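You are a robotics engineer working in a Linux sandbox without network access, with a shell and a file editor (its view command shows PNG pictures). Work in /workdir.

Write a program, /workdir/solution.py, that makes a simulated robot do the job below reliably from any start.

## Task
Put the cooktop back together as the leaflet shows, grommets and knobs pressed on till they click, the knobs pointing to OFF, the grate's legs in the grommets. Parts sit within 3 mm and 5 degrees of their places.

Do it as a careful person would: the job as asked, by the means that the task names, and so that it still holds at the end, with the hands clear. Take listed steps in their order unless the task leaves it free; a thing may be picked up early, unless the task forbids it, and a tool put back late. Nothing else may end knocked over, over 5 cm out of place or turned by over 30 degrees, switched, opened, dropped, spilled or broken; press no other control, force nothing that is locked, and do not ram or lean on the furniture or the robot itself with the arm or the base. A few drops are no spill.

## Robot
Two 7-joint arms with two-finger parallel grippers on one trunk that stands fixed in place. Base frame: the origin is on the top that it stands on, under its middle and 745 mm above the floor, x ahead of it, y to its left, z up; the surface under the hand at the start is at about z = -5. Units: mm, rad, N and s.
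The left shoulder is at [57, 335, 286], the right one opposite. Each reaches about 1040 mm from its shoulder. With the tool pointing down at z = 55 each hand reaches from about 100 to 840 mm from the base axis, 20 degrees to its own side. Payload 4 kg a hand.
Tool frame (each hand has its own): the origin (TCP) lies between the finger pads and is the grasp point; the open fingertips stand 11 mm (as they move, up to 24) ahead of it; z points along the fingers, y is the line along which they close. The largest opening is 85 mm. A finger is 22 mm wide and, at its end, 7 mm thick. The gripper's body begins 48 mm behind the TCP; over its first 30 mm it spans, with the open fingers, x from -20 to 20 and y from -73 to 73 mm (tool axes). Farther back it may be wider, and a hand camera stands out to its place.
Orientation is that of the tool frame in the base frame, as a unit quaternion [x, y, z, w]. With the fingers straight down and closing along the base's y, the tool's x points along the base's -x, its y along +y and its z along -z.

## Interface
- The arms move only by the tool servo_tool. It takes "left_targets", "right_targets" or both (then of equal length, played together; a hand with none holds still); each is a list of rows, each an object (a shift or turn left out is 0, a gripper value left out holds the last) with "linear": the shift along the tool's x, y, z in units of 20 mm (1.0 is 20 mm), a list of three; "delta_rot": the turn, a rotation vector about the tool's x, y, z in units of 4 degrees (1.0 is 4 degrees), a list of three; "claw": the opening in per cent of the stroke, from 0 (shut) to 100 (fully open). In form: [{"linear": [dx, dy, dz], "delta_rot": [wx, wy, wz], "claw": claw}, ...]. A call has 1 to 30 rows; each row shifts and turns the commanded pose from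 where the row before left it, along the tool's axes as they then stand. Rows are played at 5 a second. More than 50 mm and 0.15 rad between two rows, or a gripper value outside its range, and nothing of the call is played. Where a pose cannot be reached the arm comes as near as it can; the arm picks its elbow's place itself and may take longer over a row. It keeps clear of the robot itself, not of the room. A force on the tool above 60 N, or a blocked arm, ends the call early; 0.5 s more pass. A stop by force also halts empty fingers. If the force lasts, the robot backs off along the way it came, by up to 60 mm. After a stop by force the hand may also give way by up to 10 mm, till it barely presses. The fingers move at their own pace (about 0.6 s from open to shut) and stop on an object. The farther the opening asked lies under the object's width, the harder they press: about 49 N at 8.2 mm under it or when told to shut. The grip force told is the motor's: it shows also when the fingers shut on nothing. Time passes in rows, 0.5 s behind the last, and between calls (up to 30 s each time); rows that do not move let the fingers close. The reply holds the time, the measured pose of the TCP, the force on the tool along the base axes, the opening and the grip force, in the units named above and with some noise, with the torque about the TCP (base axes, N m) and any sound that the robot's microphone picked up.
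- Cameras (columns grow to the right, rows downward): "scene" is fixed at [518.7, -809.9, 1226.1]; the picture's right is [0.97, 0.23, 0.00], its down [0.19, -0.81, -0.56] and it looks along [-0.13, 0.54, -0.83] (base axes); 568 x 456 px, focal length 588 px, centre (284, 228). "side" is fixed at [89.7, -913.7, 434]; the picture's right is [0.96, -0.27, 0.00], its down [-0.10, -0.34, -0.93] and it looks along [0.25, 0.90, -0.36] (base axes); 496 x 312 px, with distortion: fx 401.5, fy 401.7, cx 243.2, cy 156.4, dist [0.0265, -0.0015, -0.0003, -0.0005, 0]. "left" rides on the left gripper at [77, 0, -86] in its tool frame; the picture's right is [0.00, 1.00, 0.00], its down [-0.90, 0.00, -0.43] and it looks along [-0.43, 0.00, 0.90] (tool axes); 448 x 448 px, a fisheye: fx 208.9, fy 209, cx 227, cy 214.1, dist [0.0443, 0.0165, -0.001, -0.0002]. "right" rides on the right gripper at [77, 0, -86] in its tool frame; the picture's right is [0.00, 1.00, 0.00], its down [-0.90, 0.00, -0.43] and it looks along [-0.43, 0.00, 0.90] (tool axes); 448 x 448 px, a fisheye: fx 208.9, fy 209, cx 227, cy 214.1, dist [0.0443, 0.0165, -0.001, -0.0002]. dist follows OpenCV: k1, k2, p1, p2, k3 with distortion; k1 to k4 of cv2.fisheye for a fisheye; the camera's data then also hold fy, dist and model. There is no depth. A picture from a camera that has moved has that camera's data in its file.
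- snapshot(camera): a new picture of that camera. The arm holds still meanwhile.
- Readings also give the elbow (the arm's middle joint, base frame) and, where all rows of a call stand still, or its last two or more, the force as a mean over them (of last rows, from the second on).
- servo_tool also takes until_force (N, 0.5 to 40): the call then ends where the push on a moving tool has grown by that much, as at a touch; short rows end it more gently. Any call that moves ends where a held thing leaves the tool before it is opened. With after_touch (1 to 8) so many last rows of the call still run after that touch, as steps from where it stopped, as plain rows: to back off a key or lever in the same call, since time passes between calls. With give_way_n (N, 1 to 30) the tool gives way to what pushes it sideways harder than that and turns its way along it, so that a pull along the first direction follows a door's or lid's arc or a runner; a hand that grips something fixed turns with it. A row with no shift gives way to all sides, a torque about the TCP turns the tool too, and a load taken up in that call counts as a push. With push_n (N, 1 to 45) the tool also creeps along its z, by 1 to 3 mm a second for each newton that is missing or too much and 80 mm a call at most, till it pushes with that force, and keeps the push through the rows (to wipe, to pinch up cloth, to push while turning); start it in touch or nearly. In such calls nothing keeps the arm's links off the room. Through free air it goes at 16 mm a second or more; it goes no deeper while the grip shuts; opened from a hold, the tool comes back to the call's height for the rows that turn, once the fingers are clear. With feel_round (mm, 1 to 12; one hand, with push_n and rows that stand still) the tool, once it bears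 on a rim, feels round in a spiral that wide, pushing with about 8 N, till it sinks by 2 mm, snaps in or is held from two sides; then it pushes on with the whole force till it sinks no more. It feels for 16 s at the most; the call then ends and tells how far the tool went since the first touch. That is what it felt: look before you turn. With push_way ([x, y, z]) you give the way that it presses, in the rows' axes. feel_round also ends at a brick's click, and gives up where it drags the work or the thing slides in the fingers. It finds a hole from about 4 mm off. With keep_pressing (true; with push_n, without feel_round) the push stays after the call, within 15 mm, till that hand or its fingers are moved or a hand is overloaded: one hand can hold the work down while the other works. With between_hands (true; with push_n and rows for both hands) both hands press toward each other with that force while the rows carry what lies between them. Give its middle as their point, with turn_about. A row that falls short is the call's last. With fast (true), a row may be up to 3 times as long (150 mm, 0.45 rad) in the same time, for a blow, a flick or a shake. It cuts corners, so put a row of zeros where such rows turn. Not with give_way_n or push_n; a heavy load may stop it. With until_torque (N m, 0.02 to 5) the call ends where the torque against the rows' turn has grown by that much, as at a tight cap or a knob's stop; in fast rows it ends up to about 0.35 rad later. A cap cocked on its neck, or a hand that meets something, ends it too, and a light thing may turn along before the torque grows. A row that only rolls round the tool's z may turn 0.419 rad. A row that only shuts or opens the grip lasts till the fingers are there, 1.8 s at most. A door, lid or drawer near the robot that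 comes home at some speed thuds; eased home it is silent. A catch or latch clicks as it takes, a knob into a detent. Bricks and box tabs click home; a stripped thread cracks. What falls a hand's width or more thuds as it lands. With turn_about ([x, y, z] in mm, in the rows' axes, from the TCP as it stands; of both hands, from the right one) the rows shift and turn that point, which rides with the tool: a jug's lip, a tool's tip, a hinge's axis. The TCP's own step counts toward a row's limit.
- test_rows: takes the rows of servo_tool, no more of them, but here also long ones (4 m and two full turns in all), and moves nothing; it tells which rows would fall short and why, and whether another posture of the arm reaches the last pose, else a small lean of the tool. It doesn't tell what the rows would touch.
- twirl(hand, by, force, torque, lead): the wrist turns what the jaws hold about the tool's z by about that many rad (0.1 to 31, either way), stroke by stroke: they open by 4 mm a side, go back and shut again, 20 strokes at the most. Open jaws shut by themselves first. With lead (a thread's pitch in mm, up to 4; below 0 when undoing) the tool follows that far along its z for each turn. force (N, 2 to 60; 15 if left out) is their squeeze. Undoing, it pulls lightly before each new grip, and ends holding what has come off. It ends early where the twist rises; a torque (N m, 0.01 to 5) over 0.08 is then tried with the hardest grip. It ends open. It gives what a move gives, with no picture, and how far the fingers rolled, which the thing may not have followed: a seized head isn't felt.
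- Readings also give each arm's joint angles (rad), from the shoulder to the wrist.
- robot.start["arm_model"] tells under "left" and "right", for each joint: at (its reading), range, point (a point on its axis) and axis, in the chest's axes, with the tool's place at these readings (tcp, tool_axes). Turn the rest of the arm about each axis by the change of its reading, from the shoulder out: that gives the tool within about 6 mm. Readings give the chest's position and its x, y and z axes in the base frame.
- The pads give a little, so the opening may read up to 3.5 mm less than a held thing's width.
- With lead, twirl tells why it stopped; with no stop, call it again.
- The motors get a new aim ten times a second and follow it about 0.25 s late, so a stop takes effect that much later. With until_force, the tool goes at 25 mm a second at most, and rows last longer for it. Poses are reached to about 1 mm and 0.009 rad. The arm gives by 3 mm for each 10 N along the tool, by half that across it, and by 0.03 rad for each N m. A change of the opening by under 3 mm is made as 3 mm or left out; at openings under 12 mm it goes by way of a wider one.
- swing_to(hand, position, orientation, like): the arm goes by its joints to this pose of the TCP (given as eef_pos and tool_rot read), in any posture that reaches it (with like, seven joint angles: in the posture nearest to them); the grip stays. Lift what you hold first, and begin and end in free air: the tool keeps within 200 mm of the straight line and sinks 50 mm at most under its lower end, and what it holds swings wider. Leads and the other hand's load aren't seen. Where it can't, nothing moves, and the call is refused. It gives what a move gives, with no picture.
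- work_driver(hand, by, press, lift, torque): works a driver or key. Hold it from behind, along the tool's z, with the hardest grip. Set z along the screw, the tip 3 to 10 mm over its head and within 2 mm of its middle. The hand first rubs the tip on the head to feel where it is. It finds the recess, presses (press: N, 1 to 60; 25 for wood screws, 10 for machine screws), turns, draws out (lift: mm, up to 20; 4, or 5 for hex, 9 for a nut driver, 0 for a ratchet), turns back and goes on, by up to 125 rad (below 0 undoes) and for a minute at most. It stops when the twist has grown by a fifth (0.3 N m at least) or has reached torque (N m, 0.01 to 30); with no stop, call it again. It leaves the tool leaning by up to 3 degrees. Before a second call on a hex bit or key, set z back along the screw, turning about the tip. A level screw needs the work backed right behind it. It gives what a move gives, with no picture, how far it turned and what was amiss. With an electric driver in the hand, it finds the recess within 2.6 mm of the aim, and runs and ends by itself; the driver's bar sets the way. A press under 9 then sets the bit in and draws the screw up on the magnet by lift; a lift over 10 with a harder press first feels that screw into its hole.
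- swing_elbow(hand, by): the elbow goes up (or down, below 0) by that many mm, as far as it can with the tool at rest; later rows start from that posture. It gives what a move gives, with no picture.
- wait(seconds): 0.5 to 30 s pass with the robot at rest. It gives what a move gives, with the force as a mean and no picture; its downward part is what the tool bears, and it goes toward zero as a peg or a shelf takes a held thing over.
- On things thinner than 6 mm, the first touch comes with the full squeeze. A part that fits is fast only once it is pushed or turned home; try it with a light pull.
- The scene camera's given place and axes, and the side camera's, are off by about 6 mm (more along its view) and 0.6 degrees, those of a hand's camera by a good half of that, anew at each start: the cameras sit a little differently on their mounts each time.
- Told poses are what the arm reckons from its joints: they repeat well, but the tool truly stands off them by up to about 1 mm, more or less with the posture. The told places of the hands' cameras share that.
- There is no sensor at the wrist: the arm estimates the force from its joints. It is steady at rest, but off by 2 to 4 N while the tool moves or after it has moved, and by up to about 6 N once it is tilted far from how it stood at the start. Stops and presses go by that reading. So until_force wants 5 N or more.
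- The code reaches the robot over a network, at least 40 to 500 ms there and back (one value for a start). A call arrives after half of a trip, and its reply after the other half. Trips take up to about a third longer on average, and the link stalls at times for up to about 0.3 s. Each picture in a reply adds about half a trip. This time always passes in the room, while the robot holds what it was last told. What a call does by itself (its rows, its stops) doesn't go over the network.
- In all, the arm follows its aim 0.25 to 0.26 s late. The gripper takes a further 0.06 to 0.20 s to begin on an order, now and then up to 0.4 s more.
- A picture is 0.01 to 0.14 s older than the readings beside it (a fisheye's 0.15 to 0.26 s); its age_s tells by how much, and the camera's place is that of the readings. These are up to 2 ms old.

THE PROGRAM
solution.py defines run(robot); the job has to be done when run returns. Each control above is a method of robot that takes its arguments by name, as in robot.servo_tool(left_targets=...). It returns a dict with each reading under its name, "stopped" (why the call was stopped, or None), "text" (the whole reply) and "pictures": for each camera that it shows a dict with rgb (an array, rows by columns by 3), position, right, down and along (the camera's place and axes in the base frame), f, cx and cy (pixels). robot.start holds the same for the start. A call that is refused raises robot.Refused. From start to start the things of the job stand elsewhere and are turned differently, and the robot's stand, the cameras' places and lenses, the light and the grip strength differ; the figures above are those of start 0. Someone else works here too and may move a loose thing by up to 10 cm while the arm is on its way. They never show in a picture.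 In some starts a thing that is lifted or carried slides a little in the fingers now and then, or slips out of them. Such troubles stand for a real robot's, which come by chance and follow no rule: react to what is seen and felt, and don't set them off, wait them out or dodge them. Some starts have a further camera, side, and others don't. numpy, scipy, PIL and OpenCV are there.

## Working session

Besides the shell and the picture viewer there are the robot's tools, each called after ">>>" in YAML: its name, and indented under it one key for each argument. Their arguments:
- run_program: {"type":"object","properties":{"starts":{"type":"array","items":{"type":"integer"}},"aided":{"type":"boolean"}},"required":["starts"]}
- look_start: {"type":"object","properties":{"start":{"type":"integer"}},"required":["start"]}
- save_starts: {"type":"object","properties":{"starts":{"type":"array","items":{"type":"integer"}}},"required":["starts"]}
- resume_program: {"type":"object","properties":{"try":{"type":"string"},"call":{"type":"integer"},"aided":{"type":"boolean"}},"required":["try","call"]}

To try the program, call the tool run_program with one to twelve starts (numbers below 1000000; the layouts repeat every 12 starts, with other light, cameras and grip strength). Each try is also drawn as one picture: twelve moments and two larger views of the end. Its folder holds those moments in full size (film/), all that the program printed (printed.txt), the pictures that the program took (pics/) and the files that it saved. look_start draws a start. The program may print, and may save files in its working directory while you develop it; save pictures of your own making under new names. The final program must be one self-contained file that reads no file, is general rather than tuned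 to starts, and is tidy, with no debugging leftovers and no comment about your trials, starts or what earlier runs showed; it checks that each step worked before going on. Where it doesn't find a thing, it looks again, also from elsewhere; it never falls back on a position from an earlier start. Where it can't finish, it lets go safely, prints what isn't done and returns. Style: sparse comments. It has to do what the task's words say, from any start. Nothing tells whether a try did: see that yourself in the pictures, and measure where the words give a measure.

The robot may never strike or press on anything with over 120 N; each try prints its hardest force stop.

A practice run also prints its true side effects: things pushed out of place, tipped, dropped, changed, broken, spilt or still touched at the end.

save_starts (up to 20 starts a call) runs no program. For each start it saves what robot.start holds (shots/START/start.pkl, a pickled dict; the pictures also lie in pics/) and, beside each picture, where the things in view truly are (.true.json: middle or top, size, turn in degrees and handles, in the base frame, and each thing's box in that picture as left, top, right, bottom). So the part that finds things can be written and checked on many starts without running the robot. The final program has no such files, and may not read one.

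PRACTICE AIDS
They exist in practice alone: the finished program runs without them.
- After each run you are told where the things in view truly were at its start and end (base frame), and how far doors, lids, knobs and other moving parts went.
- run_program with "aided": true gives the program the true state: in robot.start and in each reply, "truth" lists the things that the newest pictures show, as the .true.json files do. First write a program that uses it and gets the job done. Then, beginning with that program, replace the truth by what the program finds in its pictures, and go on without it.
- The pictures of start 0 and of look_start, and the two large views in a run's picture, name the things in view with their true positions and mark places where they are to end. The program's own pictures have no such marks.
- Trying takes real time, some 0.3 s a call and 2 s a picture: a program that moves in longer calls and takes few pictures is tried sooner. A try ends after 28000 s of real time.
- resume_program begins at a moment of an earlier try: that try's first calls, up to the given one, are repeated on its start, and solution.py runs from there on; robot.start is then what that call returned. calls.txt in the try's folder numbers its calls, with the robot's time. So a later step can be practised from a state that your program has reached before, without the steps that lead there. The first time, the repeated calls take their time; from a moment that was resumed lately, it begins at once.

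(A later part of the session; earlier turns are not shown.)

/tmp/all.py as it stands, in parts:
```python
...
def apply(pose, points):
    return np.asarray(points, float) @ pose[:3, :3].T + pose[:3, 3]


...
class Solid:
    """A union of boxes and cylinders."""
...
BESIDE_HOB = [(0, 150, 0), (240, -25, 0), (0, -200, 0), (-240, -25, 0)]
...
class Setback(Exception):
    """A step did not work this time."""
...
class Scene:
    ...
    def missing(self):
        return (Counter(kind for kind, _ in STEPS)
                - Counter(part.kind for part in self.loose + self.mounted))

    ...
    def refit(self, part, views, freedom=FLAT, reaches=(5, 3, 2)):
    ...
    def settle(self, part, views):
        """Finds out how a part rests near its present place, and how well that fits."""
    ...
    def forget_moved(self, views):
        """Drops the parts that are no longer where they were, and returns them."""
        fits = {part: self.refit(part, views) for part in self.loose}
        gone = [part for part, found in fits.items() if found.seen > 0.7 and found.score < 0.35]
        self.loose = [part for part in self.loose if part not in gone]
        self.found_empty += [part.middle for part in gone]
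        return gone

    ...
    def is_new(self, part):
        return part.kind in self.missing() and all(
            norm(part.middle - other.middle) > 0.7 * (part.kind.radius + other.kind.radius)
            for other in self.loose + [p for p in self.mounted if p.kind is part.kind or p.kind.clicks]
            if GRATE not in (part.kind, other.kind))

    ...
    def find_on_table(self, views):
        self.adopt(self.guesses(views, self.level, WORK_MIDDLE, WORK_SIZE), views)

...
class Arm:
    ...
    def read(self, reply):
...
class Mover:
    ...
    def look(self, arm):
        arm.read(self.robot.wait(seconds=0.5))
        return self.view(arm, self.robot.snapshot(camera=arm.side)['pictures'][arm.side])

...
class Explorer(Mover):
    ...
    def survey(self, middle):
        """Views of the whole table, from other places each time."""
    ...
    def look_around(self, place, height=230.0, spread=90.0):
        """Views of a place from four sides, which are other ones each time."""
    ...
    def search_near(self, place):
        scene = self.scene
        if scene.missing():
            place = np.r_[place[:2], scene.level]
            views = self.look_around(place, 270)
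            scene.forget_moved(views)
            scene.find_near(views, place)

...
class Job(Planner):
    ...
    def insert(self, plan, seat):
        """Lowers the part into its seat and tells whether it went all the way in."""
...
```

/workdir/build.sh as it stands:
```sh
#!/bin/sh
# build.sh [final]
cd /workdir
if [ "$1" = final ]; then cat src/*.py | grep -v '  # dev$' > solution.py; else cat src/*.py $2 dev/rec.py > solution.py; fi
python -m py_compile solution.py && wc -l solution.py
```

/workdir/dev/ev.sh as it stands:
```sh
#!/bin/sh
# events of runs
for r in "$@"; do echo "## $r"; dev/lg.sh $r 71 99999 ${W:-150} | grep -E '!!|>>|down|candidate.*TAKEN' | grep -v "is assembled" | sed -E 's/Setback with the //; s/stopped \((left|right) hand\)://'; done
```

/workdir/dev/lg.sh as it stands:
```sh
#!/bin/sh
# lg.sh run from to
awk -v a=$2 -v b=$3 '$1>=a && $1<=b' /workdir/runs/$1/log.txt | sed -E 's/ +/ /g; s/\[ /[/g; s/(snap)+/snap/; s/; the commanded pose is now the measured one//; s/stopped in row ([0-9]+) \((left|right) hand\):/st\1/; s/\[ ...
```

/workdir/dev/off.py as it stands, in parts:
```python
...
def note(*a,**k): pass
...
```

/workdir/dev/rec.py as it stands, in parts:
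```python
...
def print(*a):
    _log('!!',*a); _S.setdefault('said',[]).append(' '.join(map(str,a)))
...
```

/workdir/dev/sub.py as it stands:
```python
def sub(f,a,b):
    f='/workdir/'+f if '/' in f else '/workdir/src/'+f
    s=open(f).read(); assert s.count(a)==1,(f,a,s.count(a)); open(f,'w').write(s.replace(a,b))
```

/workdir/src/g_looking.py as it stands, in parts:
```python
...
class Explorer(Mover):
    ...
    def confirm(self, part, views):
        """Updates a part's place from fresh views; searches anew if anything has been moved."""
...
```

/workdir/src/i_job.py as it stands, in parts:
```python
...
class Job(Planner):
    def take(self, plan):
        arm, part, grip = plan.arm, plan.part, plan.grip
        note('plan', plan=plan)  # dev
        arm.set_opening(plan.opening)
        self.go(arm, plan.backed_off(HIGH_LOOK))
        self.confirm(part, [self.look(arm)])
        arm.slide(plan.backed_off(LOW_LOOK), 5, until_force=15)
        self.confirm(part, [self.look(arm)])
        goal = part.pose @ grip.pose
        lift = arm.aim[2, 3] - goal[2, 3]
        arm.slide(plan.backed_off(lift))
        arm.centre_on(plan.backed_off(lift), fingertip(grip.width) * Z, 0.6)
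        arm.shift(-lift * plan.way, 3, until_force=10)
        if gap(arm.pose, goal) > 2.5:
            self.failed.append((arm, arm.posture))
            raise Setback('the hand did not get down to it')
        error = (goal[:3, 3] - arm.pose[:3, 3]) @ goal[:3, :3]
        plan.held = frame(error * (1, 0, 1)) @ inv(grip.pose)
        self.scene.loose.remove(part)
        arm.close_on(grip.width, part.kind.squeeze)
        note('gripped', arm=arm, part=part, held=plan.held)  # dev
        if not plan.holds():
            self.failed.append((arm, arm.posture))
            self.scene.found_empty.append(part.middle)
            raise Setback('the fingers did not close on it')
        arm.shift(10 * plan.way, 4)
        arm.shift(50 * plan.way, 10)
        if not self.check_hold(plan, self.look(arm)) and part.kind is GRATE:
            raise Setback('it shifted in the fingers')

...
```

```bash
cd /workdir/dev; time python t4.py 2>&1 | tail -14; cat /tmp/cases_after2.txt
```

```text
[(276, np.float64(0.47), np.float64(1.0)), (279, np.float64(0.97), np.float64(0.54)), (282, np.float64(0.81), np.float64(0.75)), (285, np.float64(0.67), np.float64(1.0)), (288, np.float64(0.69), np.float64(1.0)), (293, np.float64(0.49), np.float64(1.0)), (296, np.float64(0.46), np.float64(1.0)), (302, np.float64(0.58), np.float64(1.0)), (305, np.float64(0.7), np.float64(1.0)), (308, np.float64(0.72), np.float64(1.0)), (312, np.float64(0.85), np.float64(0.73)), (315, np.float64(0.65), np.float64(1.0)), (318, np.float64(0.62), np.float64(1.0)), (321, np.float64(0.74), np.float64(0.88)), (324, np.float64(0.75), np.float64(0.82)), (327, np.float64(0.66), np.float64(1.0)), (330, np.float64(0.73), np.float64(1.0)), (333, np.float64(0.96), np.float64(0.55)), (338, np.float64(0.51), np.float64(1.0))]
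(272, [(0.68, [439.0, -65.0, 0.0], 89), (0.68, [439.0, -65.0, 0.0], 89), (0.22, [327.0, -195.0, 0.0], 92)])
(321, [(0.66, [439.0, -65.0, 0.0], 90), (0.66, [439.0, -65.0, 0.0], 90), (0.53, [164.0, -214.0, -0.0], 89)])
(333, [(0.7, [439.0, -65.0, 0.0], 90), (0.43, [181.0, 34.0, 51.0], 0), (0.32, [195.0, 81.0, 38.0], 87)])
(387, [(0.52, [160.0, -187.0, 8.0], 64), (0.45, [159.0, -190.0, 5.0], 67), (0.2, [298.0, 62.0, 39.0], 111)])
(500, [(0.67, [439.0, -65.0, 1.0], 87), (0.53, [327.0, -188.0, 0.0], 92), (0.29, [327.0, -70.0, 47.0], 161)])
(607, [(0.53, [328.0, 23.0, 62.0], 142), (0.35, [351.0, 52.0, 54.0], 139), (0.3, [124.0, -102.0, 34.0], 84)])
(626, [(0.32, [170.0, 46.0, 52.0], 48), (0.3, [438.0, -65.0, 0.0], 92), (0.26, [171.0, 45.0, 53.0], 121)])
(652, [(0.58, [538.0, 286.0, -1.0], 88), (0.24, [352.0, -3.0, 36.0], 56), (0.21, [403.0, -40.0, 48.0], 159)])
(802, [(0.6, [159.0, -183.0, 15.0], 149), (0.6, [159.0, -183.0, 15.0], 149), (0.29, [443.0, -67.0, 0.0], 56)])
(886, [(0.51, [154.0, -192.0, -2.0], 96), (0.51, [158.0, -198.0, -1.0], 79), (0.51, [158.0, -198.0, -1.0], 79)])
12/233 drip ring t0 -> t0 e0.9 s0.80 f0.27 6s | 12/409 small cap t0 -> t0 e0.7 s0.86 f0.00 1s | 12/522 knob t0 -> t0 e1.1 s0.94 f0.00 3s | 13/314 small crown t27 -> t29 e0.4 s0.79 f0.45 39s | 13/510 knob t128 -> t128 e1.0 s0.89 f0.36 12s | 14/118 grommet t90 -> t92 e0.6 s0.89 f0.00 0s | 14/272 grommet t56 -> t52 e1.0 s0.90 f0.00 1s | 14/332 grommet t90 -> t93 e0.5 s0.88 f0.00 0s | 14/577 grate t0 -> t0 e0.5 s0.90 f0.00 1s | 15/117 grommet t0 -> t0 e0.8 s0.65 f0.37 18s | 15/145 grommet t90 -> t91 e0.5 s0.90 f0.23 3s | 15/447 large crown t34 -> t35 e1.1 s0.72 f0.36 40s | 15/476 large crown t90 -> t90 e0.8 s0.73 f0.41 55s | 16/111 grommet t0 -> t0 e0.3 s0.95 f0.00 1s | 16/138 grommet t0 -> t0 e0.7 s0.94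 f0.00 1s | 16/276 drip ring t0 -> t0 e0.5 s0.88 f0.00 0s | 16/362 large crown t35 -> t36 e0.6 s0.59 f0.34 51s | 19/82 grommet t90 -> t85 e2.0 s0.91 f0.24 2s | 19/171 grommet t90 -> t94 e1.7 s0.91 f0.00 1s | 19/244 grommet t90 -> t92 e1.0 s0.90 f0.00 0s | 19/277 grommet t90 -> t89 e0.7 s0.88 f0.00 0s | 19/352 drip ring t0 -> t0 e0.6 s0.89 f0.00 0s | 19/380 drip ring t8 -> t6 e0.4 s0.71 f0.29 7s | 19/656 knob t0 -> t0 e1.1 s0.89 f0.00 3s | 20/86 grommet t0 -> t0 e0.8 s0.87 f0.00 1s | 20/147 grommet t0 -> t0 e1.3 s0.94 f0.00 1s | 20/274 drip ring t0 -> t0 e0.3 s0.78 f0.26 7s | 20/378 small crown t58 -> t60 e1.0 s0.68 f0.30 54s | 22/243 drip ring t9 -> t10 e0.7 s0.58 f0.08 2s | 22/355 large cap t180 -> t180 e1.5 s0.93 f0.00 1s | 22/569 knob t0 -> t0 e0.6 s0.90 f0.00 2s | 22/570 knob t0 -> t0 e0.6 s0.90 f0.00 2s | 24/423 grate t0 -> t0 e1.3 s0.89 f0.00 1s | 25/210 grommet t56 -> t54 e0.9 s0.90 f0.00 1s | - | 28/304 large crown t0 -> t0 e0.5 s0.81 f0.00 4s | 29/199 grommet t56 -> t53 e2.2 s0.88 f0.00 1s | 29/354 large crown t0 -> t0 e2.3 s0.83 f0.00 4s | 29/527 grate t8 -> t8 e1.7 s0.69 f0.16 4s | 30/178 grommet t90 -> t89 e0.5 s0.91 f0.00 1s | 31/151 grommet t0 -> t0 e1.0 s0.95 f0.00 1s | 31/422 grate t0 -> t0 e0.6 s0.91 f0.00 1s | 31/501 knob t0 -> t0 e59.9 s0.00 f0.90 2s | 32/385 small cap t0 -> t0 e1.7 s0.94 f0.00 1s | 34/242 drip ring t0 -> t0 e1.1 s0.95 f0.00 0s | 34/397 small cap t0 -> t0 e1.2 s0.95 f0.00 1s | 34/531 knob t0 -> t0 e0.9 s0.90 f0.00 2s | 29/185 grommet t56 -> t53 e1.5 s0.89 f0.00 1s | 29/222 grommet t56 -> t53 e1.3 s0.90 f0.00 1s | 29/300 drip ring t10 NONE s0.00 f0.24 8s | 29/686 knob t0 -> t0 e1.6 s0.94 f0.00 2s | 30/116 grommet t0 -> t0 e0.6 s0.92 f0.00 1s | 30/354 large cap t0 -> t0 e1.3 s0.91 f0.00 1s | 36/95 grommet t0 -> t0 e1.5 s0.96 f0.00 1s | 36/358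 drip ring t0 -> t0 e0.9 s0.88 f0.00 0s | 39/80 grommet t90 -> t92 e1.3 s0.86 f0.00 1s | 39/215 grommet t56 -> t52 e1.8 s0.89 f0.00 1s | 39/390 large cap t0 -> t0 e0.9 s0.90 f0.00 1s | 42/418 grate t0 -> t0 e0.5 s0.89 f0.00 1s | 42/488 knob t0 -> t0 e0.7 s0.87 f0.00 4s | 42/555 knob t0 -> t0 e0.7 s0.95 f0.00 2s | 43/158 grommet t94 -> t93 e0.3 s0.89 f0.00 1s | 43/218 grommet t94 -> t96 e0.9 s0.89 f0.00 1s | 43/312 grommet t56 -> t52 e1.4 s0.91 f0.00 1s | 43/309 large crown t0 -> t0 e4.1 s0.85 f0.00 5s | 43/506 knob t0 -> t0 e1.0 s0.83 f0.00 7s | 50/120 grommet t90 -> t92 e0.8 s0.83 f0.71 4s | 50/259 grommet t56 -> t53 e1.1 s0.92 f0.00 1s | 50/485 grate t0 -> t0 e1.2 s0.90 f0.00 1s | 53/187 grommet t56 -> t53 e0.7 s0.92 f0.00 1s | 53/494 knob t0 -> t0 e0.7 s0.93 f0.00 2s | 54/442 knob t0 -> t0 e0.5 s0.91 f0.00 4s | 55/421 knob t0 -> t0 e60.2 s0.00 f0.92 2s | 56/253 grommet t56 -> t53 e0.5 s0.91 f0.00 1s | 56/286 grommet t90 -> t180 e60.0 s0.00 f0.82 1s | 56/347 grommet t90 NONE s0.00 f0.37 20s | 56/822 grommet t90 -> t38 e5.1 s0.75 f0.38 17s | 58/342 small crown t0 -> t0 e0.9 s0.89 f0.00 2s | 58/511 knob t0 -> t0 e0.5 s0.94 f0.00 4s | 58/577 knob t0 -> t0 e0.3 s0.94 f0.00 2s | 64/301 small crown t41 -> t44 e1.1 s0.64 f0.35 55s | 65/179 grommet t56 -> t53 e1.1 s0.91 f0.00 1s | 65/254 grommet t90 -> t90 e0.1 s0.91 f0.00 1s | 65/575 knob t0 -> t0 e0.9 s0.94 f0.00 2s
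real	1m51.780s
user	3m37.787s
sys	0m0.497s
```

```bash
cd /workdir; cat > /tmp/e.py <<'EOF'
import sys; sys.path.insert(0,'/workdir/dev')
from sub import sub
sub('d_finding','''        """Takes the guesses that fit best as the missing parts, the plain cases first."""
        scores = {}
        for part in sorted(guesses, key=lambda guess: -self.refit(guess, views).trust):
            if self.is_new(part):
                scores[part] = self.settle(part, views)
                if scores[part] > 0.8 and self.is_new(part):
                    self.loose.append(part)
        for part in sorted(scores, key=scores.get, reverse=True):
            if scores[part] > 0.52 and self.is_new(part):
                self.loose.append(part)
            note('candidate', part=part, score=scores[part], taken=part in self.loose)  # dev
''','''        """Takes guesses that fit well as the missing parts, the plain cases first."""
        before = set(self.candidates)  # dev
        for part in sorted(guesses, key=lambda guess: -self.refit(guess, views).trust):
            if self.is_new(part):
                self.candidates[part] = self.settle(part, views)
                self.accept(PLAIN)
        self.accept(LIKELY)
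        for part in sorted(set(self.candidates) - before, key=self.candidates.get, reverse=True):  # dev
            note('candidate', part=part, score=self.candidates[part], taken=part in self.loose)  # dev

    def accept(self, least):
        for part in sorted(self.candidates, key=self.candidates.get, reverse=True):
            if self.candidates[part] > least and self.is_new(part):
                self.loose.append(part)
''')
sub('d_finding','''        self.leaflet = self.block = self.off_table = Solid()
''','''        self.candidates = {}
        self.leaflet = self.block = self.off_table = Solid()
''')
sub('d_finding','''# ---------------------------------------------------------------- finding things

''','''# ---------------------------------------------------------------- finding things

PLAIN, LIKELY, POSSIBLE = 0.8, 0.62, 0.52


''')
sub('g_looking','''        scene.find_on_table(views)
        scene.untouched''','''        scene.find_on_table(views)
        scene.accept(POSSIBLE)
        scene.untouched''')
sub('g_looking','''        for place in (*places, self.scene.hob[:3, 3]):
            self.search_near(place)
        if self.scene.missing():
            views = self.survey(self.scene.hob[1, 3])
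            self.scene.forget_moved(views)
            self.scene.find_on_table(views)
        for place in apply(self.scene.hob, BESIDE_HOB):
            self.search_near(place)
''','''        scene = self.scene
        scene.candidates.clear()
        for place in (*places, scene.hob[:3, 3]):
            self.search_near(place)
        if scene.missing():
            views = self.survey(scene.hob[1, 3])
            scene.forget_moved(views)
            scene.find_on_table(views)
        for place in apply(scene.hob, BESIDE_HOB):
            self.search_near(place)
        scene.accept(POSSIBLE)
''')
sub('g_looking','''        if found.seen < 0.2:
            return
        if found.score < 0.45:
            self.scene.found_empty.append(part.middle)
            if self.scene.settle(part, self.look_around(part.middle)) < 0.5:
                self.scene.loose.remove(part)
            raise Setback('it did not lie as expected')
        part.pose = found.pose
''','''        if found.seen < 0.2:
            return
        if found.score > 0.45:
            part.pose = found.pose
        elif part not in self.examined:
            self.examined.append(part)
            if self.scene.settle(part, self.look_around(part.middle)) < POSSIBLE:
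                self.scene.loose.remove(part)
                self.scene.found_empty.append(part.middle)
            raise Setback('it did not lie as expected')
''')
sub('g_looking','''        self.bearings = itertools.count(0, 0.6)
''','''        self.bearings = itertools.count(0, 0.6)
        self.examined = []
''')
EOF
cat dev/sub.py; python /tmp/e.py; ./build.sh
```

```text
def sub(f,a,b):
    f='/workdir/'+f if '/' in f else '/workdir/src/'+f
    s=open(f).read(); assert s.count(a)==1,(f,a,s.count(a)); open(f,'w').write(s.replace(a,b))
1766 solution.pyTraceback (most recent call last):
  File "/tmp/e.py", line 3, in <module>
    sub('d_finding','''        """Takes the guesses that fit best as the missing parts, the plain cases first."""
    ~~~^^^^^^^^^^^^^^^^^^^^^^^^^^^^^^^^^^^^^^^^^^^^^^^^^^^^^^^^^^^^^^^^^^^^^^^^^^^^^^^^^^^^^^^^^^^^^^^^^^^^^^^^^^
            scores = {}
            ^^^^^^^^^^^
    ...<22 lines>...
                    self.loose.append(part)
                    ^^^^^^^^^^^^^^^^^^^^^^^
    ''')
    ^^^^
  File "/workdir/dev/sub.py", line 3, in sub
    s=open(f).read(); assert s.count(a)==1,(f,a,s.count(a)); open(f,'w').write(s.replace(a,b))
      ~~~~^^^
FileNotFoundError: [Errno 2] No such file or directory: '/workdir/src/d_finding'
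```

```bash
cd /workdir; sed -i "s/sub('d_finding'/sub('d_finding.py'/; s/sub('g_looking'/sub('g_looking.py'/; s/elif part not in self.examined:/elif part is not self.examined:/; s/self.examined.append(part)/self.examined = part/; s/self.examined = \[\]/self.examined = None/" /tmp/e.py
cat >> /tmp/e.py <<'EOF'
sub('i_job.py','''        self.confirm(part, [self.look(arm)])
        goal = part.pose''','''        self.confirm(part, [self.look(arm)])
        self.examined = None
        goal = part.pose''')
EOF
python /tmp/e.py; ./build.sh; cd dev; time python case_test.py > /tmp/cases_after3.txt; python - <<'EOF'
import re
a=open('/tmp/cases_after2.txt').read().strip().split(' | ');b=open('/tmp/cases_after3.txt').read().strip().split(' | ')
for x,y in zip(a,b):
    if x=='-':continue
    g=lambda s:[float(v) for v in re.findall(r' [sf](\d\.\d+)',s)]+[float((re.findall(r' e([\d.]+)',s) or [99])[0])/20]
    if max(abs(p-q) for p,q in zip(g(x),g(y)))>.05: print(x,' => ',y)
EOF
```

```text
1781 solution.py
12/233 drip ring t0 -> t0 e0.9 s0.80 f0.27 6s  =>  12/233 drip ring t0 -> t0 e0.9 s0.81 f0.00 2s
15/117 grommet t0 -> t0 e0.8 s0.65 f0.37 18s  =>  15/117 grommet t0 -> t163 e3.9 s0.68 f0.37 19s
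16/362 large crown t35 -> t36 e0.6 s0.59 f0.34 51s  =>  16/362 large crown t35 NONE s0.59 f0.34 51s
22/243 drip ring t9 -> t10 e0.7 s0.58 f0.08 2s  =>  22/243 drip ring t9 NONE s0.58 f0.08 2s
real	4m38.757s
user	8m15.707s
sys	0m1.601s
```

```bash
cd /workdir; cat dev/rim.py; ./build.sh dev dev/rim.py
```

```text
_P=lambda kind: 0.0 if _S.get('faults',[]).count(kind)>=1+(kind is GROMMET) else 0.25
_FAULTS=['swing','swing','late']
_explore=Job.explore
def _rim(self):
    _explore(self);sc=self.scene;rng=_rng
    real=[p for p in sc.loose_parts(GROMMET) if p.stands][0];sc.loose.remove(real)
    around=sc.things()+sc.furniture+sc.off_table+sc.robot_base;n=0
    while n<12:
        q=np.r_[rng.uniform(-210,210),rng.uniform(-175,125),-45]
        if abs(q[0])<170 and abs(q[1]+25)<107: continue
        fake=Part(GROMMET,GROMMET.resting(apply(sc.hob,q),rng.uniform(0,7),rng.choice([0,56,56])));B=as_balls(fake.solid.edges(3)[0],0)
        if not(.5<HOB_BASE.at(sc.hob).clearance(B)<3 and around.clearance(B)>0): continue
        n+=1;back=self.best_transfer([fake],GROMMET.grips,[real.pose@frame(turn=y*Z) for y in circle(24)])
        if back:
            sc.loose.append(real);a=back.arm
            plan=Transfer(a,real,Grip(inv(real.pose)@back.goal@back.grip.pose,18,0),27,Z,fake.pose,0)
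            try:
                self.take(plan);_S['when']=None
                self.go(a,back.backed_off(85),plan.load());a.slide(back.backed_off(.5),4,until_force=10);self.release(plan,back.way);a.shift(50*back.way)
            except Setback as e: _log('RIM failed',e);self.recover(plan)
            _log('RIM',q,fake.middle,_err(GROMMET,fake.pose));return
    sc.loose.append(real)
Job.explore=_rim
1805 solution.py
```

>>> run_program:
  starts: [66,73,74,75,76,77,78,79]
  aided: true

```text
start 66: the program ran to its end; ended at 1208 s after 663 calls; force stops 0; side effects: none; picture: runs/025_start66/film.png
truly, at the start (base frame, mm): cooktop middle [250.0, 18.0, 20.0], turned -3.0 degrees; drip ring middle [300.0, -356.0, 1.0], turned -84.0 degrees; large burner crown middle [134.0, -210.0, 4.0], turned 76.0 degrees; large burner cap middle [297.0, -197.0, -2.0], turned -108.0 degrees; drip ring middle [458.0, -373.0, 1.0], turned 47.0 degrees; small burner crown middle [488.0, -185.0, 4.0], turned 42.0 degrees; small burner cap middle [607.0, -212.0, -2.0], turned -111.0 degrees; pan grate middle [446.0, 546.0, 14.0], turned -5.0 degrees; gas knob middle [213.0, 355.0, 5.0], turned 149.0 degrees; gas knob middle [290.0, 240.0, 5.0], turned -127.0 degrees; grate grommet middle [237.0, 217.0, 0.0], turned -35.0 degrees; grate grommet middle [445.0, 207.0, 0.0], turned -63.0 degrees; grate grommet middle [634.0, 370.0, 0.0], turned -105.0 degrees; grate grommet middle [376.0, 250.0, 0.0], turned -147.0 degrees; leaflet middle [621.0, 72.0, 124.0], turned -91.0 degrees; grommet block middle [453.0, 314.0, -2.0], turned -91.0 degrees
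truly, at the end (base frame, mm): cooktop middle [250.0, 18.0, 20.0], turned -3.0 degrees; drip ring middle [167.0, 47.0, 37.0], turned 157.0 degrees; large burner crown middle [167.0, 48.0, 48.0], turned 28.0 degrees; large burner cap middle [167.0, 48.0, 62.0], turned -67.0 degrees; drip ring middle [337.0, 39.0, 37.0], turned 119.0 degrees; small burner crown middle [336.0, 38.0, 48.0], turned 53.0 degrees; small burner cap middle [337.0, 38.0, 62.0], turned -54.0 degrees; pan grate middle [252.0, 43.0, 61.0], turned -3.0 degrees; gas knob middle [330.0, -74.0, 51.0], turned -3.0 degrees; gas knob middle [161.0, -65.0, 51.0], turned -3.0 degrees; grate grommet middle [402.0, -38.0, 38.0], turned -145.0 degrees; grate grommet middle [101.0, 124.0, 38.0], turned -82.0 degrees; grate grommet middle [93.0, -21.0, 38.0], turned 123.0 degrees; grate grommet middle [410.0, 107.0, 38.0], turned -106.0 degrees
ALL SEATED
3 setbacks; The cooktop is assembled. cpu 102 real 1251

start 73: the program ran to its end; ended at 1161 s after 663 calls; force stops 0; side effects: none; picture: runs/025_start73/film.png
truly, at the start (base frame, mm): cooktop middle [344.0, 13.0, 19.0], turned -86.0 degrees; drip ring middle [260.0, -372.0, 0.0], turned 165.0 degrees; large burner crown middle [170.0, -81.0, 3.0], turned -66.0 degrees; large burner cap middle [302.0, -224.0, -3.0], turned 3.0 degrees; drip ring middle [429.0, -269.0, 0.0], turned -113.0 degrees; small burner crown middle [528.0, -451.0, 3.0], turned -167.0 degrees; small burner cap middle [575.0, -300.0, -3.0], turned -123.0 degrees; pan grate middle [391.0, 499.0, 13.0], turned -89.0 degrees; gas knob middle [133.0, 83.0, 4.0], turned 151.0 degrees; gas knob middle [486.0, 124.0, 4.0], turned 93.0 degrees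; grate grommet middle [153.0, 321.0, -1.0], turned 6.0 degrees; grate grommet middle [190.0, 98.0, -1.0], turned -41.0 degrees; grate grommet middle [457.0, 228.0, -1.0], turned 25.0 degrees; grate grommet middle [553.0, 331.0, -1.0], turned 113.0 degrees; leaflet middle [622.0, 31.0, 123.0], turned -86.0 degrees; grommet block middle [434.0, 257.0, -3.0], turned -86.0 degrees
truly, at the end (base frame, mm): cooktop middle [344.0, 13.0, 19.0], turned -86.0 degrees; drip ring middle [374.0, -70.0, 36.0], turned -117.0 degrees; large burner crown middle [364.0, 100.0, 47.0], turned -71.0 degrees; large burner cap middle [364.0, 101.0, 61.0], turned 41.0 degrees; drip ring middle [364.0, 100.0, 36.0], turned -35.0 degrees; small burner crown middle [374.0, -70.0, 47.0], turned -118.0 degrees; small burner cap middle [375.0, -70.0, 61.0], turned -39.0 degrees; pan grate middle [368.0, 15.0, 60.0], turned -86.0 degrees; gas knob middle [261.0, -77.0, 50.0], turned -87.0 degrees; gas knob middle [251.0, 93.0, 50.0], turned -87.0 degrees; grate grommet middle [287.0, 165.0, 38.0], turned -157.0 degrees; grate grommet middle [306.0, -144.0, 38.0], turned -34.0 degrees; grate grommet middle [451.0, -135.0, 38.0], turned 25.0 degrees; grate grommet middle [431.0, 174.0, 38.0], turned 90.0 degrees
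ALL SEATED
2 setbacks; The cooktop is assembled. cpu 160 real 1404

start 74: the program ran to its end; ended at 1385 s after 781 calls; force stops 0; side effects: none; picture: runs/025_start74/film.png
truly, at the start (base frame, mm): cooktop middle [284.0, 86.0, 24.0], turned -178.0 degrees; drip ring middle [300.0, -299.0, 5.0], turned 106.0 degrees; large burner crown middle [136.0, -162.0, 8.0], turned -76.0 degrees; large burner cap middle [221.0, -117.0, 2.0], turned -101.0 degrees; drip ring middle [472.0, -330.0, 5.0], turned 143.0 degrees; small burner crown middle [455.0, -102.0, 8.0], turned -113.0 degrees; small burner cap middle [496.0, -186.0, 2.0], turned -44.0 degrees; pan grate middle [245.0, 528.0, 17.0], turned -17.0 degrees; gas knob middle [214.0, 339.0, 8.0], turned 106.0 degrees; gas knob middle [264.0, 250.0, 8.0], turned -14.0 degrees; grate grommet middle [141.0, 249.0, 4.0], turned -81.0 degrees; grate grommet middle [389.0, 295.0, 4.0], turned 8.0 degrees; grate grommet middle [505.0, 456.0, 4.0], turned 88.0 degrees; grate grommet middle [507.0, 411.0, 4.0], turned 69.0 degrees; grommet block middle [420.0, 355.0, 1.0], turned -89.0 degrees; leaflet middle [610.0, 117.0, 127.0], turned -89.0 degrees
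truly, at the end (base frame, mm): cooktop middle [284.0, 86.0, 24.0], turned -178.0 degrees; drip ring middle [370.0, 64.0, 41.0], turned -144.0 degrees; large burner crown middle [370.0, 63.0, 52.0], turned 15.0 degrees; large burner cap middle [370.0, 64.0, 66.0], turned -80.0 degrees; drip ring middle [201.0, 58.0, 41.0], turned -122.0 degrees; small burner crown middle [200.0, 59.0, 52.0], turned 3.0 degrees; small burner cap middle [200.0, 59.0, 66.0], turned 21.0 degrees; pan grate middle [285.0, 60.0, 64.0], turned -178.0 degrees; gas knob middle [367.0, 176.0, 54.0], turned -179.0 degrees; gas knob middle [197.0, 171.0, 54.0], turned -178.0 degrees; grate grommet middle [132.0, -16.0, 42.0], turned 53.0 degrees; grate grommet middle [442.0, -7.0, 42.0], turned -23.0 degrees; grate grommet middle [128.0, 129.0, 42.0], turned -127.0 degrees; grate grommet middle [438.0, 138.0, 42.0], turned -66.0 degrees
ALL SEATED
5 setbacks; The cooktop is assembled. cpu 253 real 1639

start 75: the program ran to its end; ended at 1100 s after 686 calls; force stops 0; side effects: none; picture: runs/025_start75/film.png
truly, at the start (base frame, mm): cooktop middle [346.0, 219.0, 26.0], turned -96.0 degrees; drip ring middle [163.0, -184.0, 7.0], turned 121.0 degrees; large burner crown middle [152.0, 76.0, 10.0], turned -16.0 degrees; large burner cap middle [456.0, -79.0, 4.0], turned -36.0 degrees; drip ring middle [501.0, -226.0, 7.0], turned 138.0 degrees; small burner crown middle [618.0, -38.0, 10.0], turned 31.0 degrees; small burner cap middle [354.0, -39.0, 4.0], turned -10.0 degrees; pan grate middle [253.0, 633.0, 19.0], turned 167.0 degrees; gas knob middle [172.0, 197.0, 10.0], turned -5.0 degrees; gas knob middle [486.0, 544.0, 10.0], turned -168.0 degrees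; grate grommet middle [163.0, 441.0, 6.0], turned 34.0 degrees; grate grommet middle [145.0, 398.0, 6.0], turned 24.0 degrees; grate grommet middle [603.0, 552.0, 6.0], turned 87.0 degrees; grate grommet middle [545.0, 533.0, 6.0], turned -175.0 degrees; grommet block middle [429.0, 465.0, 3.0], turned -89.0 degrees; leaflet middle [614.0, 223.0, 130.0], turned -91.0 degrees
truly, at the end (base frame, mm): cooktop middle [345.0, 219.0, 26.0], turned -97.0 degrees; drip ring middle [381.0, 300.0, 43.0], turned -171.0 degrees; large burner crown middle [380.0, 300.0, 54.0], turned -83.0 degrees; large burner cap middle [379.0, 300.0, 68.0], turned 31.0 degrees; drip ring middle [360.0, 131.0, 43.0], turned 176.0 degrees; small burner crown middle [360.0, 132.0, 54.0], turned -156.0 degrees; small burner cap middle [360.0, 131.0, 68.0], turned 31.0 degrees; pan grate middle [370.0, 215.0, 67.0], turned 83.0 degrees; gas knob middle [268.0, 314.0, 56.0], turned -97.0 degrees; gas knob middle [248.0, 145.0, 56.0], turned -97.0 degrees; grate grommet middle [424.0, 54.0, 44.0], turned 89.0 degrees; grate grommet middle [316.0, 378.0, 44.0], turned -149.0 degrees; grate grommet middle [280.0, 70.0, 44.0], turned -147.0 degrees; grate grommet middle [460.0, 361.0, 44.0], turned 150.0 degrees
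ALL SEATED
4 setbacks; The cooktop is assembled. cpu 120 real 1221

start 76: the program ran to its end; ended at 3184 s after 1496 calls; force stops 0; side effects: none; picture: runs/025_start76/film.png
truly, at the start (base frame, mm): cooktop middle [344.0, 133.0, 22.0], turned -100.0 degrees; drip ring middle [137.0, -165.0, 3.0], turned -92.0 degrees; large burner crown middle [257.0, -231.0, 6.0], turned 122.0 degrees; large burner cap middle [114.0, 45.0, 0.0], turned 35.0 degrees; drip ring middle [477.0, -300.0, 3.0], turned 42.0 degrees; small burner crown middle [572.0, -161.0, 6.0], turned 165.0 degrees; small burner cap middle [280.0, -105.0, 0.0], turned 54.0 degrees; pan grate middle [537.0, 625.0, 15.0], turned -148.0 degrees; gas knob middle [134.0, 183.0, 6.0], turned -37.0 degrees; gas knob middle [266.0, 428.0, 6.0], turned 127.0 degrees; grate grommet middle [499.0, 355.0, 2.0], turned 58.0 degrees; grate grommet middle [312.0, 541.0, 2.0], turned -41.0 degrees; grate grommet middle [607.0, 417.0, 2.0], turned -142.0 degrees; grate grommet middle [395.0, 352.0, 2.0], turned 97.0 degrees; grommet block middle [470.0, 400.0, -1.0], turned -95.0 degrees; leaflet middle [640.0, 139.0, 125.0], turned -95.0 degrees
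truly, at the end (base frame, mm): cooktop middle [344.0, 133.0, 22.0], turned -100.0 degrees; drip ring middle [353.0, 45.0, 39.0], turned -119.0 degrees; large burner crown middle [383.0, 213.0, 50.0], turned 143.0 degrees; large burner cap middle [383.0, 213.0, 64.0], turned -178.0 degrees; drip ring middle [383.0, 212.0, 39.0], turned 76.0 degrees; small burner crown middle [353.0, 45.0, 50.0], turned 109.0 degrees; small burner cap middle [353.0, 45.0, 64.0], turned -159.0 degrees; pan grate middle [368.0, 129.0, 62.0], turned 80.0 degrees; gas knob middle [242.0, 65.0, 52.0], turned -101.0 degrees; gas knob middle [272.0, 233.0, 52.0], turned -101.0 degrees; grate grommet middle [325.0, 294.0, 40.0], turned -18.0 degrees; grate grommet middle [269.0, -11.0, 40.0], turned -75.0 degrees; grate grommet middle [468.0, 268.0, 40.0], turned 166.0 degrees; grate grommet middle [412.0, -37.0, 40.0], turned 27.0 degrees
ALL SEATED
8 setbacks; The cooktop is assembled. cpu 723 real 3129

start 77: the program ran to its end; ended at 1086 s after 664 calls; force stops 0; side effects: none; picture: runs/025_start77/film.png
truly, at the start (base frame, mm): cooktop middle [311.0, 10.0, 26.0], turned -94.0 degrees; drip ring middle [203.0, -406.0, 7.0], turned -105.0 degrees; large burner crown middle [106.0, -122.0, 10.0], turned 72.0 degrees; large burner cap middle [184.0, -280.0, 4.0], turned 114.0 degrees; drip ring middle [397.0, -292.0, 7.0], turned 95.0 degrees; small burner crown middle [390.0, -414.0, 10.0], turned 92.0 degrees; small burner cap middle [528.0, -304.0, 4.0], turned -1.0 degrees; pan grate middle [385.0, 476.0, 20.0], turned -35.0 degrees; gas knob middle [86.0, 25.0, 11.0], turned 35.0 degrees; gas knob middle [166.0, 210.0, 11.0], turned -95.0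 degrees; grate grommet middle [474.0, 226.0, 6.0], turned 180.0 degrees; grate grommet middle [99.0, 174.0, 6.0], turned 22.0 degrees; grate grommet middle [285.0, 281.0, 6.0], turned 21.0 degrees; grate grommet middle [470.0, 93.0, 6.0], turned -95.0 degrees; leaflet middle [598.0, -44.0, 130.0], turned -92.0 degrees; grommet block middle [335.0, 258.0, 4.0], turned -70.0 degrees
truly, at the end (base frame, mm): cooktop middle [310.0, 9.0, 26.0], turned -93.0 degrees; drip ring middle [329.0, -77.0, 43.0], turned -94.0 degrees; large burner crown middle [340.0, 93.0, 54.0], turned 114.0 degrees; large burner cap middle [340.0, 93.0, 68.0], turned 111.0 degrees; drip ring middle [339.0, 92.0, 43.0], turned 45.0 degrees; small burner crown middle [330.0, -76.0, 54.0], turned 117.0 degrees; small burner cap middle [330.0, -77.0, 68.0], turned 115.0 degrees; pan grate middle [335.0, 8.0, 67.0], turned -93.0 degrees; gas knob middle [217.0, -70.0, 57.0], turned -93.0 degrees; gas knob middle [227.0, 100.0, 57.0], turned -94.0 degrees; grate grommet middle [272.0, 167.0, 44.0], turned 104.0 degrees; grate grommet middle [398.0, -151.0, 44.0], turned 32.0 degrees; grate grommet middle [253.0, -142.0, 44.0], turned 90.0 degrees; grate grommet middle [416.0, 158.0, 44.0], turned -112.0 degrees
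ALL SEATED
3 setbacks; The cooktop is assembled. cpu 102 real 1180

start 78: the program ran to its end; ended at 1052 s after 430 calls; force stops 0; side effects: none; picture: runs/025_start78/film.png
truly, at the start (base frame, mm): cooktop middle [250.0, 18.0, 21.0], turned -3.0 degrees; drip ring middle [300.0, -356.0, 2.0], turned -84.0 degrees; large burner crown middle [134.0, -210.0, 5.0], turned 76.0 degrees; large burner cap middle [297.0, -197.0, -1.0], turned -108.0 degrees; drip ring middle [458.0, -373.0, 2.0], turned 47.0 degrees; small burner crown middle [488.0, -185.0, 5.0], turned 42.0 degrees; small burner cap middle [607.0, -212.0, -1.0], turned -111.0 degrees; pan grate middle [446.0, 546.0, 14.0], turned -5.0 degrees; gas knob middle [213.0, 355.0, 5.0], turned 149.0 degrees; gas knob middle [290.0, 240.0, 5.0], turned -127.0 degrees; grate grommet middle [237.0, 217.0, 1.0], turned -35.0 degrees; grate grommet middle [445.0, 207.0, 1.0], turned -63.0 degrees; grate grommet middle [634.0, 370.0, 1.0], turned -105.0 degrees; grate grommet middle [376.0, 250.0, 1.0], turned -147.0 degrees; grommet block middle [453.0, 314.0, -2.0], turned -91.0 degrees; leaflet middle [621.0, 72.0, 124.0], turned -91.0 degrees
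truly, at the end (base frame, mm): cooktop middle [250.0, 18.0, 21.0], turned -3.0 degrees; drip ring middle [300.0, -356.0, 2.0], turned -84.0 degrees; large burner crown middle [134.0, -210.0, 5.0], turned 76.0 degrees; large burner cap middle [297.0, -197.0, -1.0], turned -108.0 degrees; drip ring middle [458.0, -373.0, 2.0], turned 47.0 degrees; small burner crown middle [488.0, -185.0, 5.0], turned 42.0 degrees; small burner cap middle [607.0, -212.0, -1.0], turned -111.0 degrees; pan grate middle [446.0, 546.0, 14.0], turned -5.0 degrees; gas knob middle [213.0, 355.0, 5.0], turned 149.0 degrees; gas knob middle [290.0, 240.0, 5.0], turned -127.0 degrees; grate grommet middle [410.0, 107.0, 39.0], turned -57.0 degrees; grate grommet middle [101.0, 124.0, 39.0], turned -135.0 degrees; grate grommet middle [93.0, -21.0, 39.0], turned 109.0 degrees; grate grommet middle [42.0, 274.0, 1.0], turned -94.0 degrees
[('grommet', [410.0, 107.0, 39.0], 0), ('drip ring', [300.0, -356.0, 2.0], 0)]
31 setbacks; Stopped: the grommet could not be mounted. Not mounted: grommet, drip  cpu 379 real 1349

start 79: the program ran to its end; ended at 6124 s after 2633 calls; force stops 0; side effects: none; picture: runs/025_start79/film.png
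truly, at the start (base frame, mm): cooktop middle [343.0, 169.0, 22.0], turned -96.0 degrees; drip ring middle [207.0, -182.0, 3.0], turned 36.0 degrees; large burner crown middle [300.0, -64.0, 6.0], turned 92.0 degrees; large burner cap middle [39.0, 130.0, 0.0], turned -119.0 degrees; drip ring middle [364.0, -239.0, 3.0], turned -17.0 degrees; small burner crown middle [395.0, -80.0, 6.0], turned 149.0 degrees; small burner cap middle [514.0, -148.0, 0.0], turned 153.0 degrees; pan grate middle [575.0, 552.0, 15.0], turned 177.0 degrees; gas knob middle [163.0, 113.0, 6.0], turned 96.0 degrees; gas knob middle [194.0, 358.0, 6.0], turned 24.0 degrees; grate grommet middle [259.0, 521.0, 2.0], turned 17.0 degrees; grate grommet middle [251.0, 601.0, 2.0], turned -135.0 degrees; grate grommet middle [508.0, 433.0, 2.0], turned 83.0 degrees; grate grommet middle [494.0, 215.0, 2.0], turned 22.0 degrees; leaflet middle [625.0, 124.0, 126.0], turned -100.0 degrees; grommet block middle [473.0, 394.0, -1.0], turned -96.0 degrees
truly, at the end (base frame, mm): cooktop middle [343.0, 169.0, 22.0], turned -96.0 degrees; drip ring middle [207.0, -182.0, 3.0], turned 36.0 degrees; large burner crown middle [300.0, -64.0, 6.0], turned 92.0 degrees; large burner cap middle [39.0, 130.0, 0.0], turned -119.0 degrees; drip ring middle [364.0, -239.0, 3.0], turned -17.0 degrees; small burner crown middle [280.0, 499.0, 13.0], turned 9.0 degrees; small burner cap middle [514.0, -148.0, 0.0], turned 153.0 degrees; pan grate middle [575.0, 552.0, 15.0], turned 177.0 degrees; gas knob middle [163.0, 113.0, 6.0], turned 96.0 degrees; gas knob middle [194.0, 358.0, 6.0], turned 24.0 degrees; grate grommet middle [457.0, 312.0, 40.0], turned -27.0 degrees; grate grommet middle [313.0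, 328.0, 40.0], turned -112.0 degrees; grate grommet middle [423.0, 4.0, 40.0], turned 46.0 degrees; grate grommet middle [392.0, 279.0, 38.0], turned 61.0 degrees
[('grommet', [423.0, 4.0, 40.0], 0), ('drip ring', [207.0, -182.0, 3.0], 0)]
17 setbacks; Stopped: the grommet could not be mounted. Not mounted: grommet, drip  cpu 2730 real 6551
```

```bash
cd /workdir; dev/ev.sh 025_start78 | head -50; dev/ev.sh 025_start79 | head -70
```

```text
## 025_start78
 72 137 candidate grommet [634.1 369.8 0.9] tilt 0 0.97 TAKEN
 72 137 candidate grommet [376.5 249.6 0.9] tilt 0 0.96 TAKEN
 72 137 candidate grommet [445. 207.1 0.9] tilt 0 0.95 TAKEN
 72 137 candidate grommet [237.5 217.4 0.9] tilt 0 0.95 TAKEN
 72 137 candidate knob [290.9 240. 5.4] tilt 0 0.94 TAKEN
 72 137 candidate knob [214. 355.2 5.4] tilt 0 0.94 TAKEN
 72 137 candidate drip ring [457.8 -373.4 1.9] tilt 0 0.94 TAKEN
 72 137 candidate large cap [296.9 -197.3 -1.1] tilt 0 0.94 TAKEN
 72 137 candidate drip ring [300.3 -355.6 1.9] tilt 0 0.92 TAKEN
 72 137 candidate grate [445.8 546.1 14.4] tilt 0 0.92 TAKEN
 72 137 candidate small cap [606.1 -212.2 -1.1] tilt 0 0.92 TAKEN
 72 137 candidate small crown [488.4 -185.4 4.9] tilt 0 0.86 TAKEN
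 72 137 candidate large crown [134.4 -209.6 4.9] tilt 0 0.79 TAKEN
 110 237 >> swing_to None INJECTED
 125 255 candidate grommet [45.3 270.4 2.8] tilt 102 0.70 TAKEN
 138 298 candidate grommet [293.1 134.4 -0.2] tilt 52 0.71 TAKEN
 138 298 !! grommet: the left arm stopped on its way: INJECTED.
 154 349 >> swing_to None INJECTED
 169 368 candidate grommet [176.1 113.2 45.9] tilt 0 0.92 TAKEN
 169 368 !! grommet: the left arm stopped on its way: INJECTED.
 235 499 !! grommet: the right arm found no free way.
 240 522 !! grommet: the right arm refused a swing: it found no way there; nothing moved.
 242 564 !! grommet: the right arm found no free way.
 257 599 !! Looking from elsewhere: the right arm found no free way
 257 599 !! Looking from elsewhere: the right arm found no free way
 257 599 !! Looking from elsewhere: the right arm found no free way
 257 599 !! Looking from elsewhere: the right arm found no free way
 257 599 !! Looking from elsewhere: the right arm found no free way
 257 599 !! Looking from elsewhere: the right arm found no free way
 257 599 !! Looking from elsewhere: the right arm found no free way
 257 599 !! Looking from elsewhere: the right arm found no free way
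 257 599 !! Looking from elsewhere: the right arm found no free way
 282 647 candidate grommet [42.6 274.1 1.6] tilt 95 0.75 TAKEN
 282 647 !! grommet: the fingers did not close on it.
 301 693 down w 13.7 g 10.3 F[0.4 -1. 1.3] true[0.6 2.4 -2.8] tilt 74/56
 319 721 candidate grommet [377.3 -263.5 1. ] tilt 94 0.90 TAKEN
 323 737 !! grommet: the right arm refused a swing: it found no way there; nothing moved.
 383 856 !! grommet: the right arm refused a swing: it found no way there; nothing moved.
 386 870 !! grommet: the right arm refused a swing: it found no way there; nothing moved.
 389 882 !! grommet: the right arm refused a swing: it found no way there; nothing moved.
 392 895 !! grommet: the right arm refused a swing: it found no way there; nothing moved.
 395 909 !! grommet: the right arm refused a swing: it found no way there; nothing moved.
 398 923 !! grommet: the right arm refused a swing: it found no way there; nothing moved.
 401 937 !! grommet: the right arm refused a swing: it found no way there; nothing moved.
 404 950 !! grommet: the right arm refused a swing: it found no way there; nothing moved.
 407 964 !! grommet: the right arm refused a swing: it found no way there; nothing moved.
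 410 977 !! grommet: the right arm refused a swing: it found no way there; nothing moved.
 413 991 !! grommet: the right arm refused a swing: it found no way there; nothing moved.
 416 1006 !! grommet: the right arm refused a swing: it found no way there; nothing moved.
## 025_start79
 72 137 candidate grommet [250.8 600.7 2. ] tilt 0 0.96 TAKEN
 72 137 candidate large cap [38.7 129.7 -0. ] tilt 0 0.96 TAKEN
 72 137 candidate drip ring [363.2 -239.2 3. ] tilt 0 0.96 TAKEN
 72 137 candidate grommet [507.3 433.1 2. ] tilt 0 0.94 TAKEN
 72 137 candidate knob [162.1 113.1 6.5] tilt 0 0.93 TAKEN
 72 137 candidate small cap [512.9 -148.2 -0. ] tilt 0 0.91 TAKEN
 72 137 candidate grommet [493.8 214.7 2. ] tilt 0 0.91 TAKEN
 72 137 candidate grommet [258.8 521.3 2. ] tilt 0 0.91 TAKEN
 72 137 candidate knob [193.4 358.8 6.5] tilt 0 0.91 TAKEN
 72 137 candidate grate [574.8 552.3 15.5] tilt 0 0.90 TAKEN
 72 137 candidate drip ring [206.4 -182.6 3. ] tilt 0 0.89 TAKEN
 72 137 candidate small crown [394.7 -79.5 6. ] tilt 0 0.85 TAKEN
 72 137 candidate large crown [299.2 -63.7 6. ] tilt 0 0.79 TAKEN
 89 200 >> swing_to None  the held thing left the tool
 104 219 candidate grommet [380. 534.6 1.6] tilt 89 0.89 TAKEN
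 179 329 >> swing_to None INJECTED
 303 640 !! grommet: the left arm stopped on its way: INJECTED.
 322 690 >> swing_to None INJECTED
 341 720 candidate grommet [351.5 507.7 1.9] tilt 90 0.88 TAKEN
 452 965 !! grommet: the right arm stopped on its way: INJECTED.
 471 1009 down w 14.0 g 15.1 F[1.4 1.8 5.7] snap true[-0.3 -0.2 1.1] tilt 90/90
 485 1026 candidate grommet [351.6 507.1 1.6] tilt 88 0.87 TAKEN
 556 1168 candidate grommet [419. -80.4 1.8] tilt 85 0.70 TAKEN
 568 1206 !! grommet: the left arm refused a swing: it found no way there; nothing moved.
 742 1589 !! grommet: it did not lie as expected.
 839 1813 !! grommet: none was found.
1071 2362 !! grommet: it did not lie as expected.
1132 2515 candidate grommet [317.5 -18.6 40.5] tilt 137 0.72 TAKEN
1132 2515 !! grommet: it did not lie as expected.
1249 2832 !! grommet: a grommet was no longer in its place.
1387 3147 !! grommet: it did not lie as expected.
1502 3449 !! grommet: a grommet was no longer in its place.
1526 3494 down w 15.3 g 20.2 F[1.8 0.7 0.8] snap st17 true[-96.7 -153.4 -22.4] tilt 0/56
1889 4384 !! grommet: it did not lie as expected.
1988 4612 !! grommet: none was found.
2084 4842 !! grommet: none was found.
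2298 5367 !! grommet: a grommet was no longer in its place.
2434 5656 !! grommet: it did not lie as expected.
2531 5882 !! grommet: none was found.
2629 6102 !! grommet: none was found.
2629 6102 !! Stopped: the grommet could not be mounted. Not mounted: grommet, drip ring, drip ring, large crown, small crown, large cap, small cap, gr
```

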